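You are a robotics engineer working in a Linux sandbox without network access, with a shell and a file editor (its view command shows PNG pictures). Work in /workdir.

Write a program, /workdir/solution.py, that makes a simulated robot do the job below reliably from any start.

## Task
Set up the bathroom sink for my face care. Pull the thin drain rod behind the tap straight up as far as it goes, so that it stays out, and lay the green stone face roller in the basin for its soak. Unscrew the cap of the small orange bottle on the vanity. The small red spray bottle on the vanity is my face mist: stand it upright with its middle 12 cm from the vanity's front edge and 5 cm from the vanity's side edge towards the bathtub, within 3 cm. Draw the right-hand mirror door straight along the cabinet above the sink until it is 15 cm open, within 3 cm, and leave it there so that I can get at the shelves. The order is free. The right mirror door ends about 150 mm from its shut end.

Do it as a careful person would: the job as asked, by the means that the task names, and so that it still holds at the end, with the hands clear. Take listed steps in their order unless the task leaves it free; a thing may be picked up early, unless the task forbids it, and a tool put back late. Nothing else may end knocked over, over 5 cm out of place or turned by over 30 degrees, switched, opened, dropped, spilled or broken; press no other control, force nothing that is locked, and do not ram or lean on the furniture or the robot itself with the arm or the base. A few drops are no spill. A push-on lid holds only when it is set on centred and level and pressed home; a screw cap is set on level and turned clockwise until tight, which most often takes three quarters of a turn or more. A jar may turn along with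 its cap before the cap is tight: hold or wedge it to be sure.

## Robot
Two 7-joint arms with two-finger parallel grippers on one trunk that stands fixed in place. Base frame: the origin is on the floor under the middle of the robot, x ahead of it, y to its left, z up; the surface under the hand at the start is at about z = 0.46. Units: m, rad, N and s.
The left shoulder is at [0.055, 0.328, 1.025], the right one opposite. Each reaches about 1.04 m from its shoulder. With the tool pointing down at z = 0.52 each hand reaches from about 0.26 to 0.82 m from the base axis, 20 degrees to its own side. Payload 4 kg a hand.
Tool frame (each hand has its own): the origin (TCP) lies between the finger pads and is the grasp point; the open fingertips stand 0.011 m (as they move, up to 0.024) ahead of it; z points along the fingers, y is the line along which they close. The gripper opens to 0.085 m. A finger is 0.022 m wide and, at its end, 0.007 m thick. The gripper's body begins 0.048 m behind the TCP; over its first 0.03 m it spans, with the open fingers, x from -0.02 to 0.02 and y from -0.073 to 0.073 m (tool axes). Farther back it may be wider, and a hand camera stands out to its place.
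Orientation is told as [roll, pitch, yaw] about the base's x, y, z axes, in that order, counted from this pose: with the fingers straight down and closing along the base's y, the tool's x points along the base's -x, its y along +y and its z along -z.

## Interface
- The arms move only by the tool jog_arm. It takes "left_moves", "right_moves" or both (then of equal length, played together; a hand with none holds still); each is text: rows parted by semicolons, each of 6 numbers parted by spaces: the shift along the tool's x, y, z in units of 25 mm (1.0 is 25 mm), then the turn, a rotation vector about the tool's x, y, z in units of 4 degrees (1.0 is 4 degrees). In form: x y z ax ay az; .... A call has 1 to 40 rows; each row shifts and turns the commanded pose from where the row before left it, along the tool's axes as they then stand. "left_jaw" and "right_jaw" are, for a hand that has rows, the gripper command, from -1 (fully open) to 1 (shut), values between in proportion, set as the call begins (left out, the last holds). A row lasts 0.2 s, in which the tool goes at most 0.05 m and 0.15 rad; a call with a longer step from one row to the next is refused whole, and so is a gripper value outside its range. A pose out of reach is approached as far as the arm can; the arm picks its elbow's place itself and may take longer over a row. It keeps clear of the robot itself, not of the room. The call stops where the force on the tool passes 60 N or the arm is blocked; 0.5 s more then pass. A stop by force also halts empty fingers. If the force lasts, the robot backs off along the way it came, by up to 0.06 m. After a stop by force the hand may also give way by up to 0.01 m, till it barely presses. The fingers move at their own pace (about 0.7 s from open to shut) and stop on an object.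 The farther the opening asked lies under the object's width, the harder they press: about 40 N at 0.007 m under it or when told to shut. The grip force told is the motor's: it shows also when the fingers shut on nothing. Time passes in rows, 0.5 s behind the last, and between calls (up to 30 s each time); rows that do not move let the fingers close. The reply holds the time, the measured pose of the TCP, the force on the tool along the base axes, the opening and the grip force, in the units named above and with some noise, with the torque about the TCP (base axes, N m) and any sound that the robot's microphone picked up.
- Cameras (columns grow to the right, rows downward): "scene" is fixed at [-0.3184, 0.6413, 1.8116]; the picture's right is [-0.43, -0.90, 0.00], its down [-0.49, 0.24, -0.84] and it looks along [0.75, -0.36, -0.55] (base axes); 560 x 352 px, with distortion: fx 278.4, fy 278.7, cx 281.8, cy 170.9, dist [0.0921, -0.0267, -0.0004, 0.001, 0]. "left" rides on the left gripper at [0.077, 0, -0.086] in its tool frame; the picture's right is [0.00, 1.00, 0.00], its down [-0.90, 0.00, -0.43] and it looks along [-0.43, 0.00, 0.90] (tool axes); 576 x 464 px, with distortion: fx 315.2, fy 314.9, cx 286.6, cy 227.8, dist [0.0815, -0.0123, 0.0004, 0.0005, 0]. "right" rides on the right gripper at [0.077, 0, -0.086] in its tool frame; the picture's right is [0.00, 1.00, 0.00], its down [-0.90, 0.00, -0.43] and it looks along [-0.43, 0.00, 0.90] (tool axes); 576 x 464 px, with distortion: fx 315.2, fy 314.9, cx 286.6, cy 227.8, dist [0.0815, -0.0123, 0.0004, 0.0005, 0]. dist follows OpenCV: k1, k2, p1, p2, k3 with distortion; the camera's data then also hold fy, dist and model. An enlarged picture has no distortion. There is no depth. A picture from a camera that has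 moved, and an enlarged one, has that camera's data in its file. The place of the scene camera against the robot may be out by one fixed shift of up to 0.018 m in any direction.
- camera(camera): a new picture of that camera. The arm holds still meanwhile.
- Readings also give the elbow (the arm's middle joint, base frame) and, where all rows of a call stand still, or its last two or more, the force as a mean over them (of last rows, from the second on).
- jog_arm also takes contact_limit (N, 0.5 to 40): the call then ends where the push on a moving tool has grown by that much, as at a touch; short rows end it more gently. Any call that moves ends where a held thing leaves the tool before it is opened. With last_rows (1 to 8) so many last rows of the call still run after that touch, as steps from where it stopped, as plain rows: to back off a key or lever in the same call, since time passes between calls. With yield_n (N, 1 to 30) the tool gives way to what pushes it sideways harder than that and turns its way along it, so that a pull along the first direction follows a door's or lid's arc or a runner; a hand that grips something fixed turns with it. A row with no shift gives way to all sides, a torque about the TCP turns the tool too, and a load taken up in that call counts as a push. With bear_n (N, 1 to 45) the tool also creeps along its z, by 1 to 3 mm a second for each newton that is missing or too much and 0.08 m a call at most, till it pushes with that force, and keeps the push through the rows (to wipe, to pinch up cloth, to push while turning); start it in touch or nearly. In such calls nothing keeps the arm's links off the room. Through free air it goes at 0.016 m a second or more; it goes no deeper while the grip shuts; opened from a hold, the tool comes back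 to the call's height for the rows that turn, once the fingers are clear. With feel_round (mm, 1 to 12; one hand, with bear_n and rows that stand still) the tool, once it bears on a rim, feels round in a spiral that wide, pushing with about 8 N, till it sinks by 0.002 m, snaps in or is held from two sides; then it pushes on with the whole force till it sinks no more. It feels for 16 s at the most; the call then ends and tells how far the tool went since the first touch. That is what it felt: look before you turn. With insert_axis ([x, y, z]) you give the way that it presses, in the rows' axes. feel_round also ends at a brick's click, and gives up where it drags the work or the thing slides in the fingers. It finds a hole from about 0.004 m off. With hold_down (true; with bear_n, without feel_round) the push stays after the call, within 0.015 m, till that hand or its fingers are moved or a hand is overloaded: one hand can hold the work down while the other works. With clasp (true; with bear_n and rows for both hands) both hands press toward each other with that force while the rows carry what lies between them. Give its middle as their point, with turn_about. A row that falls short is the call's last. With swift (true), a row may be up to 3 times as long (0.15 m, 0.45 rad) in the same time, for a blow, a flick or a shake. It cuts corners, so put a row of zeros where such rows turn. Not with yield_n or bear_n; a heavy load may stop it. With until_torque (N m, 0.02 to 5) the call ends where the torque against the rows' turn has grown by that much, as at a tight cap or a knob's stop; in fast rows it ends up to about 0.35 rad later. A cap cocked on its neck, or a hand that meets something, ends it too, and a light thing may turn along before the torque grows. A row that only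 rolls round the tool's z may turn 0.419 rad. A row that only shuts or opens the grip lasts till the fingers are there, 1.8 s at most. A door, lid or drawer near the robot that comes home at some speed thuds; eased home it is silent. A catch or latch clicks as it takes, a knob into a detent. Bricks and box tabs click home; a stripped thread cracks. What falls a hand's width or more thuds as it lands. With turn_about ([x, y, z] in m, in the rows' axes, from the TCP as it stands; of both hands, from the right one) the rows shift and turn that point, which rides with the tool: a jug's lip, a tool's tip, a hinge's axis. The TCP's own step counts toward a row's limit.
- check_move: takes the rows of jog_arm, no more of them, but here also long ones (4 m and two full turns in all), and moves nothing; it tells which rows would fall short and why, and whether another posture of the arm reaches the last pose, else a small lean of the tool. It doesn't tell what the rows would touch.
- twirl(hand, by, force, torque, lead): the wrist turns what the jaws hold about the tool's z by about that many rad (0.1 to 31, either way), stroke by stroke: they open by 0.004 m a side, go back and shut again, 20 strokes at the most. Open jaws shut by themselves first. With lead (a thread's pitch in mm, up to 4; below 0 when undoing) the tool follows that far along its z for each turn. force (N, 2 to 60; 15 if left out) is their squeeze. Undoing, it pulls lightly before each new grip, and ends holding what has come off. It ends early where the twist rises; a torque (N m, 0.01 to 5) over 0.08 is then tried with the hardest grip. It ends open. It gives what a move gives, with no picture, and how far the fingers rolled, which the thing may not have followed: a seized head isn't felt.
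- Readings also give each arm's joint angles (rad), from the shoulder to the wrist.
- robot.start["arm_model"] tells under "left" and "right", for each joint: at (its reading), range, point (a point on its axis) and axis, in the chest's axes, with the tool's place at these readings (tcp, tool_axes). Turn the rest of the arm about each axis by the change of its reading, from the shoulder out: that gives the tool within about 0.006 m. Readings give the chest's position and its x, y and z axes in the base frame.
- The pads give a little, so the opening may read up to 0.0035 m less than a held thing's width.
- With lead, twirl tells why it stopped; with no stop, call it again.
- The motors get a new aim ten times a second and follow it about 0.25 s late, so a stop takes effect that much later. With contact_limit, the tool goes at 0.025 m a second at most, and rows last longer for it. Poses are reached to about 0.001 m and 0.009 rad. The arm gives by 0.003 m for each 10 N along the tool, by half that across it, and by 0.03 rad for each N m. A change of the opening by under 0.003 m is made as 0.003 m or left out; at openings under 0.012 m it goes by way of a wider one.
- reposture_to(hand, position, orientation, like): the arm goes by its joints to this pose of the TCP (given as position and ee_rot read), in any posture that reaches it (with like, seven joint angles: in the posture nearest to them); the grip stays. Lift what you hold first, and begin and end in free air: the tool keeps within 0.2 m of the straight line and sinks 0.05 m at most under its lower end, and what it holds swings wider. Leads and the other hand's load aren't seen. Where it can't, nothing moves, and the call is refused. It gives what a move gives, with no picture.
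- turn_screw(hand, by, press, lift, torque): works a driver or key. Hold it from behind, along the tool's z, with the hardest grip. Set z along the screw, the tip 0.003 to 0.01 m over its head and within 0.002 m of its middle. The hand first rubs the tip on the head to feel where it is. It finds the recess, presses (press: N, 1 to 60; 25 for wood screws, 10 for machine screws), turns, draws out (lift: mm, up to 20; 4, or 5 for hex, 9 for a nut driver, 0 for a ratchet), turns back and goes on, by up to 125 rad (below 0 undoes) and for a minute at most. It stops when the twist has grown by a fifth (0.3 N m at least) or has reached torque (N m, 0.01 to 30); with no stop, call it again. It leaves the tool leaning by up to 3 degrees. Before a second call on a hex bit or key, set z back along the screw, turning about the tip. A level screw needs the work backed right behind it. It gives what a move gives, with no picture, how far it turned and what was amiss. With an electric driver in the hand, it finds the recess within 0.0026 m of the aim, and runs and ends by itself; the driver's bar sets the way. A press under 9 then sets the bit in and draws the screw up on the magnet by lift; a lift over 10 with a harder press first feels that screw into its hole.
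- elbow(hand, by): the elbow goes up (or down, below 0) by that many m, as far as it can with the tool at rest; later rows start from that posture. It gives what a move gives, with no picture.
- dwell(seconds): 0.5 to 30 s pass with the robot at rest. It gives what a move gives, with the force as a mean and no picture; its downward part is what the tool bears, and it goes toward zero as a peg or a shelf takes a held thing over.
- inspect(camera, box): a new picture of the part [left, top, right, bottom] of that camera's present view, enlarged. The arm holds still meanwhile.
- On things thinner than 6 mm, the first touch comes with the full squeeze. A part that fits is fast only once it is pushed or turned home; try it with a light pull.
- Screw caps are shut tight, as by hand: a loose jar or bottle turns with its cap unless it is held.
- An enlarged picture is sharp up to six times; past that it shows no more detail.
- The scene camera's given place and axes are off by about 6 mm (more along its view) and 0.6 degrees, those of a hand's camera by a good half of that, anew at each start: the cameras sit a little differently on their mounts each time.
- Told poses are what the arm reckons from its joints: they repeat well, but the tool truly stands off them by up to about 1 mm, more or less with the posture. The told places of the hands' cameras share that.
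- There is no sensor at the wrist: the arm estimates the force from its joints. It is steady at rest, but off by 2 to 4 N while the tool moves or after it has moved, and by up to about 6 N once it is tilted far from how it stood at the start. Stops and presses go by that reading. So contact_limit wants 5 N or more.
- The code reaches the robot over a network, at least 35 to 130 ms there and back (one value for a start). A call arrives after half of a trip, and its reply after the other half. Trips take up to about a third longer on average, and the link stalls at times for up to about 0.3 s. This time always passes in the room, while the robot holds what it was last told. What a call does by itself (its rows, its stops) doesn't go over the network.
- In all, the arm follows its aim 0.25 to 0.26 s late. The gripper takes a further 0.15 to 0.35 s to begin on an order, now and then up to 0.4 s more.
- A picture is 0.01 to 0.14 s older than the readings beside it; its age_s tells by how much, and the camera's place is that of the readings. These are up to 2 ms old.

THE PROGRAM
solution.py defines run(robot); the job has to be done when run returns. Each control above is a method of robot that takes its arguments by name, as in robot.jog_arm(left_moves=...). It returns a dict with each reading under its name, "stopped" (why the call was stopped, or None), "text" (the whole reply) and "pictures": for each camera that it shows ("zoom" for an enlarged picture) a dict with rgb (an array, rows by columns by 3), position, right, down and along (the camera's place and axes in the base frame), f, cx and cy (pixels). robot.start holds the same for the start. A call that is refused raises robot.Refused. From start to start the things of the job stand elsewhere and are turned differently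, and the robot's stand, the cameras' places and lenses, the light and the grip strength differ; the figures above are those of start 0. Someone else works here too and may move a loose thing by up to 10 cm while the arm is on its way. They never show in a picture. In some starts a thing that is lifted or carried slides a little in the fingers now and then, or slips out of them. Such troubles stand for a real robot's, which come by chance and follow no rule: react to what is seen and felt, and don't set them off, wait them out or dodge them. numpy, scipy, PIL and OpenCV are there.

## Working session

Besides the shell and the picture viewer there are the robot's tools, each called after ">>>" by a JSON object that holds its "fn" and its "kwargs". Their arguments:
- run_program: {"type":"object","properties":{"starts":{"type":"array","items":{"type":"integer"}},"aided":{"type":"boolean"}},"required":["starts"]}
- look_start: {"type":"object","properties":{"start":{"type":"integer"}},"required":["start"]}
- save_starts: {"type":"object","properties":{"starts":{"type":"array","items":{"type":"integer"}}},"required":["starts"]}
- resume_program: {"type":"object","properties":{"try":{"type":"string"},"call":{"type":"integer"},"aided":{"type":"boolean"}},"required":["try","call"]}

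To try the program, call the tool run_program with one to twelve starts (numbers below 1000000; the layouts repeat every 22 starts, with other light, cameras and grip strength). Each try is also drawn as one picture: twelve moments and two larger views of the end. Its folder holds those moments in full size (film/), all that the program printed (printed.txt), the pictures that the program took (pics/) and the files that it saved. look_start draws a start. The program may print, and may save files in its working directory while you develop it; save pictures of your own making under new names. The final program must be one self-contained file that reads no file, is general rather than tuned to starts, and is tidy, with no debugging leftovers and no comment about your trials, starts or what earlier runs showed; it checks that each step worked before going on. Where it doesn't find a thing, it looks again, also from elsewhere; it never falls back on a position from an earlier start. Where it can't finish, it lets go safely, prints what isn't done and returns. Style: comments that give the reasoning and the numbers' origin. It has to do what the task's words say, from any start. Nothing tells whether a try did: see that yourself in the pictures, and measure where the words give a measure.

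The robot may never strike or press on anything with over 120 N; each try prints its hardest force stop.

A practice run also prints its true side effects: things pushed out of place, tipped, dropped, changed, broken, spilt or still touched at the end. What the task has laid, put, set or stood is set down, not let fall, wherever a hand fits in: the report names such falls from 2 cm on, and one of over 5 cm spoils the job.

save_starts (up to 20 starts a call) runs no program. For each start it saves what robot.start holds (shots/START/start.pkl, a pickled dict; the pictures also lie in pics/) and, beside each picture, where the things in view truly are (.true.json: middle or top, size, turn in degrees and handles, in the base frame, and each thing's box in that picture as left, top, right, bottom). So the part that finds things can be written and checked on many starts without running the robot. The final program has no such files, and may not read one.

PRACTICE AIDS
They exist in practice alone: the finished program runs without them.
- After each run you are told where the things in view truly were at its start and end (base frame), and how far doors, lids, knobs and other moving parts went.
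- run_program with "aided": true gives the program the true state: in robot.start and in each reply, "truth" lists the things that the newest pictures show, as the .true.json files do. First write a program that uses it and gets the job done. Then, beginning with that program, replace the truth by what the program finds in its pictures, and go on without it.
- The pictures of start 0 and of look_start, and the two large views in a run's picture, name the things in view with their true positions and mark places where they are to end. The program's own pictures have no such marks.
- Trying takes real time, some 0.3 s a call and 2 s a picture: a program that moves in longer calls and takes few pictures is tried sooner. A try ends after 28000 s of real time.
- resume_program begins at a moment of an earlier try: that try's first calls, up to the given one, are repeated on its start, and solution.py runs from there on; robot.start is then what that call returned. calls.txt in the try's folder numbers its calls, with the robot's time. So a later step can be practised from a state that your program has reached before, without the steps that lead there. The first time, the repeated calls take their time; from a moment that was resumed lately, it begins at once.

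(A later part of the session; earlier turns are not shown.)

>>> {"fn": "run_program", "kwargs": {"starts": [162,165]}}

```text
start 162: the program ran to its end; ended at 132 s after 99 calls; force stops 0; side effects: face roller is still touched; picture: runs/050_start162/film.png
truly, at the start (base frame, m): pop-up drain rod middle [0.796, 0.445, 0.879], slid to -0.0 (shut 0.0, open 0.02); jade face roller middle [0.417, 0.287, 0.838], turned -104.0 degrees; bathroom sink top [0.595, 0.432, 0.706], turned 0.0 degrees; right mirror door middle [0.757, 0.369, 1.505], slid to 0.0 (shut 0.0, open 0.27); travel shower gel middle [0.489, 0.163, 0.869], turned 82.0 degrees; face mist bottle middle [0.646, 0.715, 0.87], turned -70.0 degrees; vanity far corner top [0.47, 0.705, 0.829], turned 0.0 degrees; travel shower gel cap middle [0.489, 0.163, 0.907], turned 82.0 degrees; air freshener can middle [0.676, -0.268, 1.305], turned -89.0 degrees; mousse can middle [0.677, -0.201, 1.3], turned -101.0 degrees; hair dryer middle [0.688, -0.386, 1.005], turned -90.0 degrees; body lotion bottle middle [0.697, -0.441, 1.293], turned -80.0 degrees; foot balm tube middle [0.674, -0.539, 1.282], turned -77.0 degrees; fuchsia lipstick cap middle [0.685, -0.1, 1.02], turned 0.0 degrees; fuchsia lipstick middle [0.685, -0.1, 0.995], turned 0.0 degrees; water spray trigger middle [0.723, 0.185, 0.96], turned to -0.0 degrees (shut 0.0, open 22.0)
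truly, at the end (base frame, m): jade face roller middle [0.577, 0.428, 0.738], turned -90.0 degrees; bathroom sink top [0.595, 0.432, 0.706], turned 0.0 degrees; right mirror door middle [0.757, 0.516, 1.505], slid to 0.1473 (shut 0.0, open 0.27); face mist bottle middle [0.646, 0.715, 0.87], turned -70.0 degrees; vanity far corner top [0.47, 0.705, 0.829], turned 0.0 degrees; sink stopper middle [0.613, 0.432, 0.705], slid to 0.006 (shut 0.0, open 0.006); cold sink handle middle [0.763, 0.384, 0.888], turned to 0.0 degrees (shut 0.0, open 70.0); hot sink handle middle [0.763, 0.506, 0.888], turned to 0.0 degrees (shut 0.0, open 70.0); beard wash bottle middle [0.79, 0.273, 0.899], turned -110.0 degrees; hand soap bottle middle [0.696, 0.66, 0.899], turned -40.0 degrees; water spray bottle middle [0.756, 0.194, 0.917], turned -75.0 degrees; curling iron cord middle [0.687, 0.105, 0.719]; face scrub tube middle [0.78, 0.652, 0.918], turned -28.0 degrees; day cream tube middle [0.822, 0.612, 0.921], turned -50.0 degrees; beard wash pump middle [0.783, 0.275, 0.997], slid to -0.0 (shut 0.0, open 0.014); hand soap pump middle [0.69, 0.653, 0.997], slid to -0.0 (shut 0.0, open 0.014)
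truly, parts that move: pop-up drain rod slides from 0 (shut) to 20 (open) mm: -0 at the start, -0 to 20 on the way, 20 at the end; right mirror door slides from 0 (shut) to 270 (open) mm: 0 at the start, 0 to 147.3 on the way, 147.3 at the end; water spray trigger turns from 0 (shut) to 22 (open) degrees: -0 at the start, -0 to -0 on the way, -0 at the end; beard wash pump slides from 0 (shut) to 14 (open) mm: -0 at the start, -0 to -0 on the way, -0 at the end; hand soap pump slides from 0 (shut) to 14 (open) mm: -0 at the start, -0 to -0 on the way, -0 at the end; cold sink handle turns from 0 (shut) to 70 (open) degrees: 0 at the start, 0 to 0 on the way, 0 at the end; hot sink handle turns from 0 (shut) to 70 (open) degrees: 0 at the start, 0 to 0 on the way, 0 at the end; body lotion pump slides from 0 (shut) to 14 (open) mm: -0 at the start, -0 to -0 on the way, -0 at the end
probe only: the job is not attempted

start 165: the program ran to its end; ended at 119 s after 98 calls; force stops 0; side effects: face roller is still touched; picture: runs/050_start165/film.png
truly, at the start (base frame, m): pop-up drain rod middle [0.846, 0.445, 0.879], slid to -0.0 (shut 0.0, open 0.02); jade face roller middle [0.48, 0.237, 0.838], turned 90.0 degrees; bathroom sink top [0.645, 0.432, 0.706], turned 0.0 degrees; right mirror door middle [0.807, 0.369, 1.505], slid to 0.0 (shut 0.0, open 0.27); travel shower gel middle [0.613, 0.14, 0.869], turned 175.0 degrees; face mist bottle middle [0.696, 0.715, 0.87], turned -70.0 degrees; vanity far corner top [0.52, 0.705, 0.829], turned 0.0 degrees; travel shower gel cap middle [0.613, 0.14, 0.907], turned 175.0 degrees; air freshener can middle [0.726, -0.268, 1.305], turned -89.0 degrees; hand sanitizer bottle middle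 [0.749, -0.352, 1.283], turned -80.0 degrees; mousse can middle [0.727, -0.201, 1.3], turned -101.0 degrees; body lotion bottle middle [0.747, -0.441, 1.293], turned -80.0 degrees; hair dryer middle [0.738, -0.386, 1.005], turned -90.0 degrees; foot balm tube middle [0.724, -0.539, 1.282], turned -77.0 degrees; hand sanitizer pump middle [0.742, -0.354, 1.378], slid to -0.0 (shut 0.0, open 0.014)
truly, at the end (base frame, m): jade face roller middle [0.626, 0.433, 0.738], turned 90.0 degrees; bathroom sink top [0.645, 0.432, 0.706], turned 0.0 degrees; right mirror door middle [0.807, 0.515, 1.505], slid to 0.1464 (shut 0.0, open 0.27); face mist bottle middle [0.696, 0.715, 0.87], turned -70.0 degrees; vanity far corner top [0.52, 0.705, 0.829], turned 0.0 degrees; sink stopper middle [0.663, 0.432, 0.705], slid to 0.006 (shut 0.0, open 0.006); cold sink handle middle [0.813, 0.384, 0.888], turned to 0.0 degrees (shut 0.0, open 70.0); hot sink handle middle [0.813, 0.506, 0.888], turned to 0.0 degrees (shut 0.0, open 70.0); hand soap bottle middle [0.746, 0.66, 0.899], turned -40.0 degrees; beard wash bottle middle [0.84, 0.273, 0.899], turned -110.0 degrees; water spray bottle middle [0.806, 0.194, 0.917], turned -75.0 degrees; face scrub tube middle [0.83, 0.652, 0.918], turned -28.0 degrees; day cream tube middle [0.872, 0.612, 0.921], turned -50.0 degrees; hand soap pump middle [0.74, 0.653, 0.997], slid to -0.0 (shut 0.0, open 0.014); curling iron cord middle [0.737, 0.105, 0.719]; beard wash pump middle [0.833, 0.275, 0.997], slid to -0.0 (shut 0.0, open 0.014)
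truly, parts that move: pop-up drain rod slides from 0 (shut) to 20 (open) mm: -0 at the start, -0 to 20 on the way, 20 at the end; right mirror door slides from 0 (shut) to 270 (open) mm: 0 at the start, 0 to 146.4 on the way, 146.4 at the end; hand sanitizer pump slides from 0 (shut) to 14 (open) mm: -0 at the start, -0 to -0 on the way, -0 at the end; water spray trigger turns from 0 (shut) to 22 (open) degrees: -0 at the start, -0 to -0 on the way, -0 at the end; beard wash pump slides from 0 (shut) to 14 (open) mm: -0 at the start, -0 to -0 on the way, -0 at the end; hand soap pump slides from 0 (shut) to 14 (open) mm: -0 at the start, -0 to -0 on the way, -0 at the end; body lotion pump slides from 0 (shut) to 14 (open) mm: -0 at the start, -0 to -0 on the way, -0 at the end; hot sink handle turns from 0 (shut) to 70 (open) degrees: 0 at the start, 0 to 0 on the way, 0 at the end
probe only: the job is not attempted
```

```bash
cd /workdir; cp final_048.py solution.py; for s in 162 165; do grep -A30 'take roller' runs/050_start$s/log.txt | cut -c1-220; done
```

```text
take roller left 0.0119 [0.7976 0.7028 0.1   ] [ 0.  0. -1.] [-0.24   -0.9708  0.    ]
piece 0 [-0.1744 -0.1446  0.8672] [-1.8 -0.9 -0.9] [-0.04, -0.15, 0.04] 0.0119 21.1 None 121.0
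piece 2 [-0.1618 -0.1342  0.8671] [-1.   0.1 -0.3] [-0.23, -0.12, 0.18] 0.0119 20.6 None 122.1
piece 4 [-0.1483 -0.1223  0.8676] [-2.7 -0.7 -1.4] [-0.02, -0.34, 0.26] 0.0119 21.1 None 123.2
piece 6 [-0.1303 -0.1071  0.8596] [-0.3 -0.  -0.9] [-0.19, 0.04, 0.2] 0.0119 20.5 None 124.3
piece 8 [-0.1114 -0.0896  0.844 ] [-1.4 -0.9 -0.7] [0.16, -0.27, 0.2] 0.0119 20.1 None 125.5
piece 10 [-0.0954 -0.0756  0.8201] [ 0.  -1.6 -1. ] [0.15, 0.17, 0.29] 0.0119 21.0 None 126.6
piece 12 [-0.0803 -0.0626  0.7959] [-1.5 -0.2 -0.9] [-0.09, -0.24, 0.12] 0.0119 20.5 None 127.7
piece 14 [-0.0647 -0.0486  0.7819] [-2.1 -0.8 -0.8] [0.21, -0.2, -0.02] 0.0119 21.1 None 128.8
piece 16 [-0.05   -0.0352  0.7667] [-1.1 -1.  -0.1] [-0.02, 0.05, 0.18] 0.0119 20.7 None 129.9
piece 18 [-0.0294 -0.0163  0.7598] [-0.5  0.1 -1.1] [-0.06, 0.02, 0.03] 0.0119 20.5 None 131.0
piece 20 [-0.0201 -0.0076  0.7554] [-0.4 -0.4 -2.4] [-0.28, 0.1, 0.15] 0.0119 20.7 None 131.9
take roller left 0.0121 [1.3001 0.1995 0.5   ] [-0.002  0.005 -1.   ] [-0.0064  1.      0.005 ]
piece 0 [-0.1603 -0.1778  0.8675] [-0.9  0.  -1.9] [-0.03, -0.13, -0.16] 0.0121 24.5 None 108.2
piece 2 [-0.1494 -0.1587  0.8678] [ 0.6  0.7 -4.1] [-0.05, 0.28, 0.0] 0.0121 24.8 None 109.2
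piece 4 [-0.1387 -0.141   0.8672] [-1.9  0.9 -1.7] [-0.13, -0.2, 0.01] 0.0121 24.0 None 110.2
piece 6 [-0.1261 -0.1233  0.8626] [-0.8  0.7 -0.9] [-0.05, 0.13, 0.07] 0.0121 24.9 None 111.2
piece 8 [-0.1119 -0.1054  0.8531] [-1.4 -0.4 -3.3] [0.13, 0.02, -0.07] 0.0121 25.1 None 112.3
piece 10 [-0.0988 -0.0897  0.8385] [-1.3  1.8 -2.9] [-0.31, 0.0, -0.1] 0.0121 24.5 None 113.3
piece 12 [-0.0876 -0.0757  0.8198] [-2.1  1.  -2.7] [-0.13, -0.08, 0.03] 0.0121 24.9 None 114.3
piece 14 [-0.0763 -0.0613  0.8004] [ 0.3  1.  -2.1] [-0.04, 0.14, -0.05] 0.0121 25.2 None 115.4
piece 16 [-0.0625 -0.0434  0.7849] [-1.   0.9 -1.4] [0.03, 0.0, -0.01] 0.0121 24.9 None 116.4
piece 18 [-0.0481 -0.0259  0.7694] [-1.3  1.7 -2.4] [-0.15, -0.05, -0.05] 0.0121 24.7 None 117.4
piece 20 [-0.0291 -0.0034  0.7602] [-0.3  1.1 -1.9] [-0.2, 0.11, 0.03] 0.0121 24.7 None 118.4
piece 22 [-0.0202  0.007   0.7552] [-1.2  0.4 -4. ] [-0.07, 0.09, 0.06] 0.0121 25.1 None 119.2
```

```bash
cd /workdir && cmp solution.py final_048.py && echo same && wc -l solution.py && ls runs | tail -20
```

```text
same
1898 solution.py
048_start141
048_start144
048_start145
048_start146
048_start147
048_start152
049_start154
049_start156
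049_start157
049_start159
049_start160
049_start161
049_start162
049_start164
049_start165
049_start170
049_start172
049_start175
050_start162
050_start165
```

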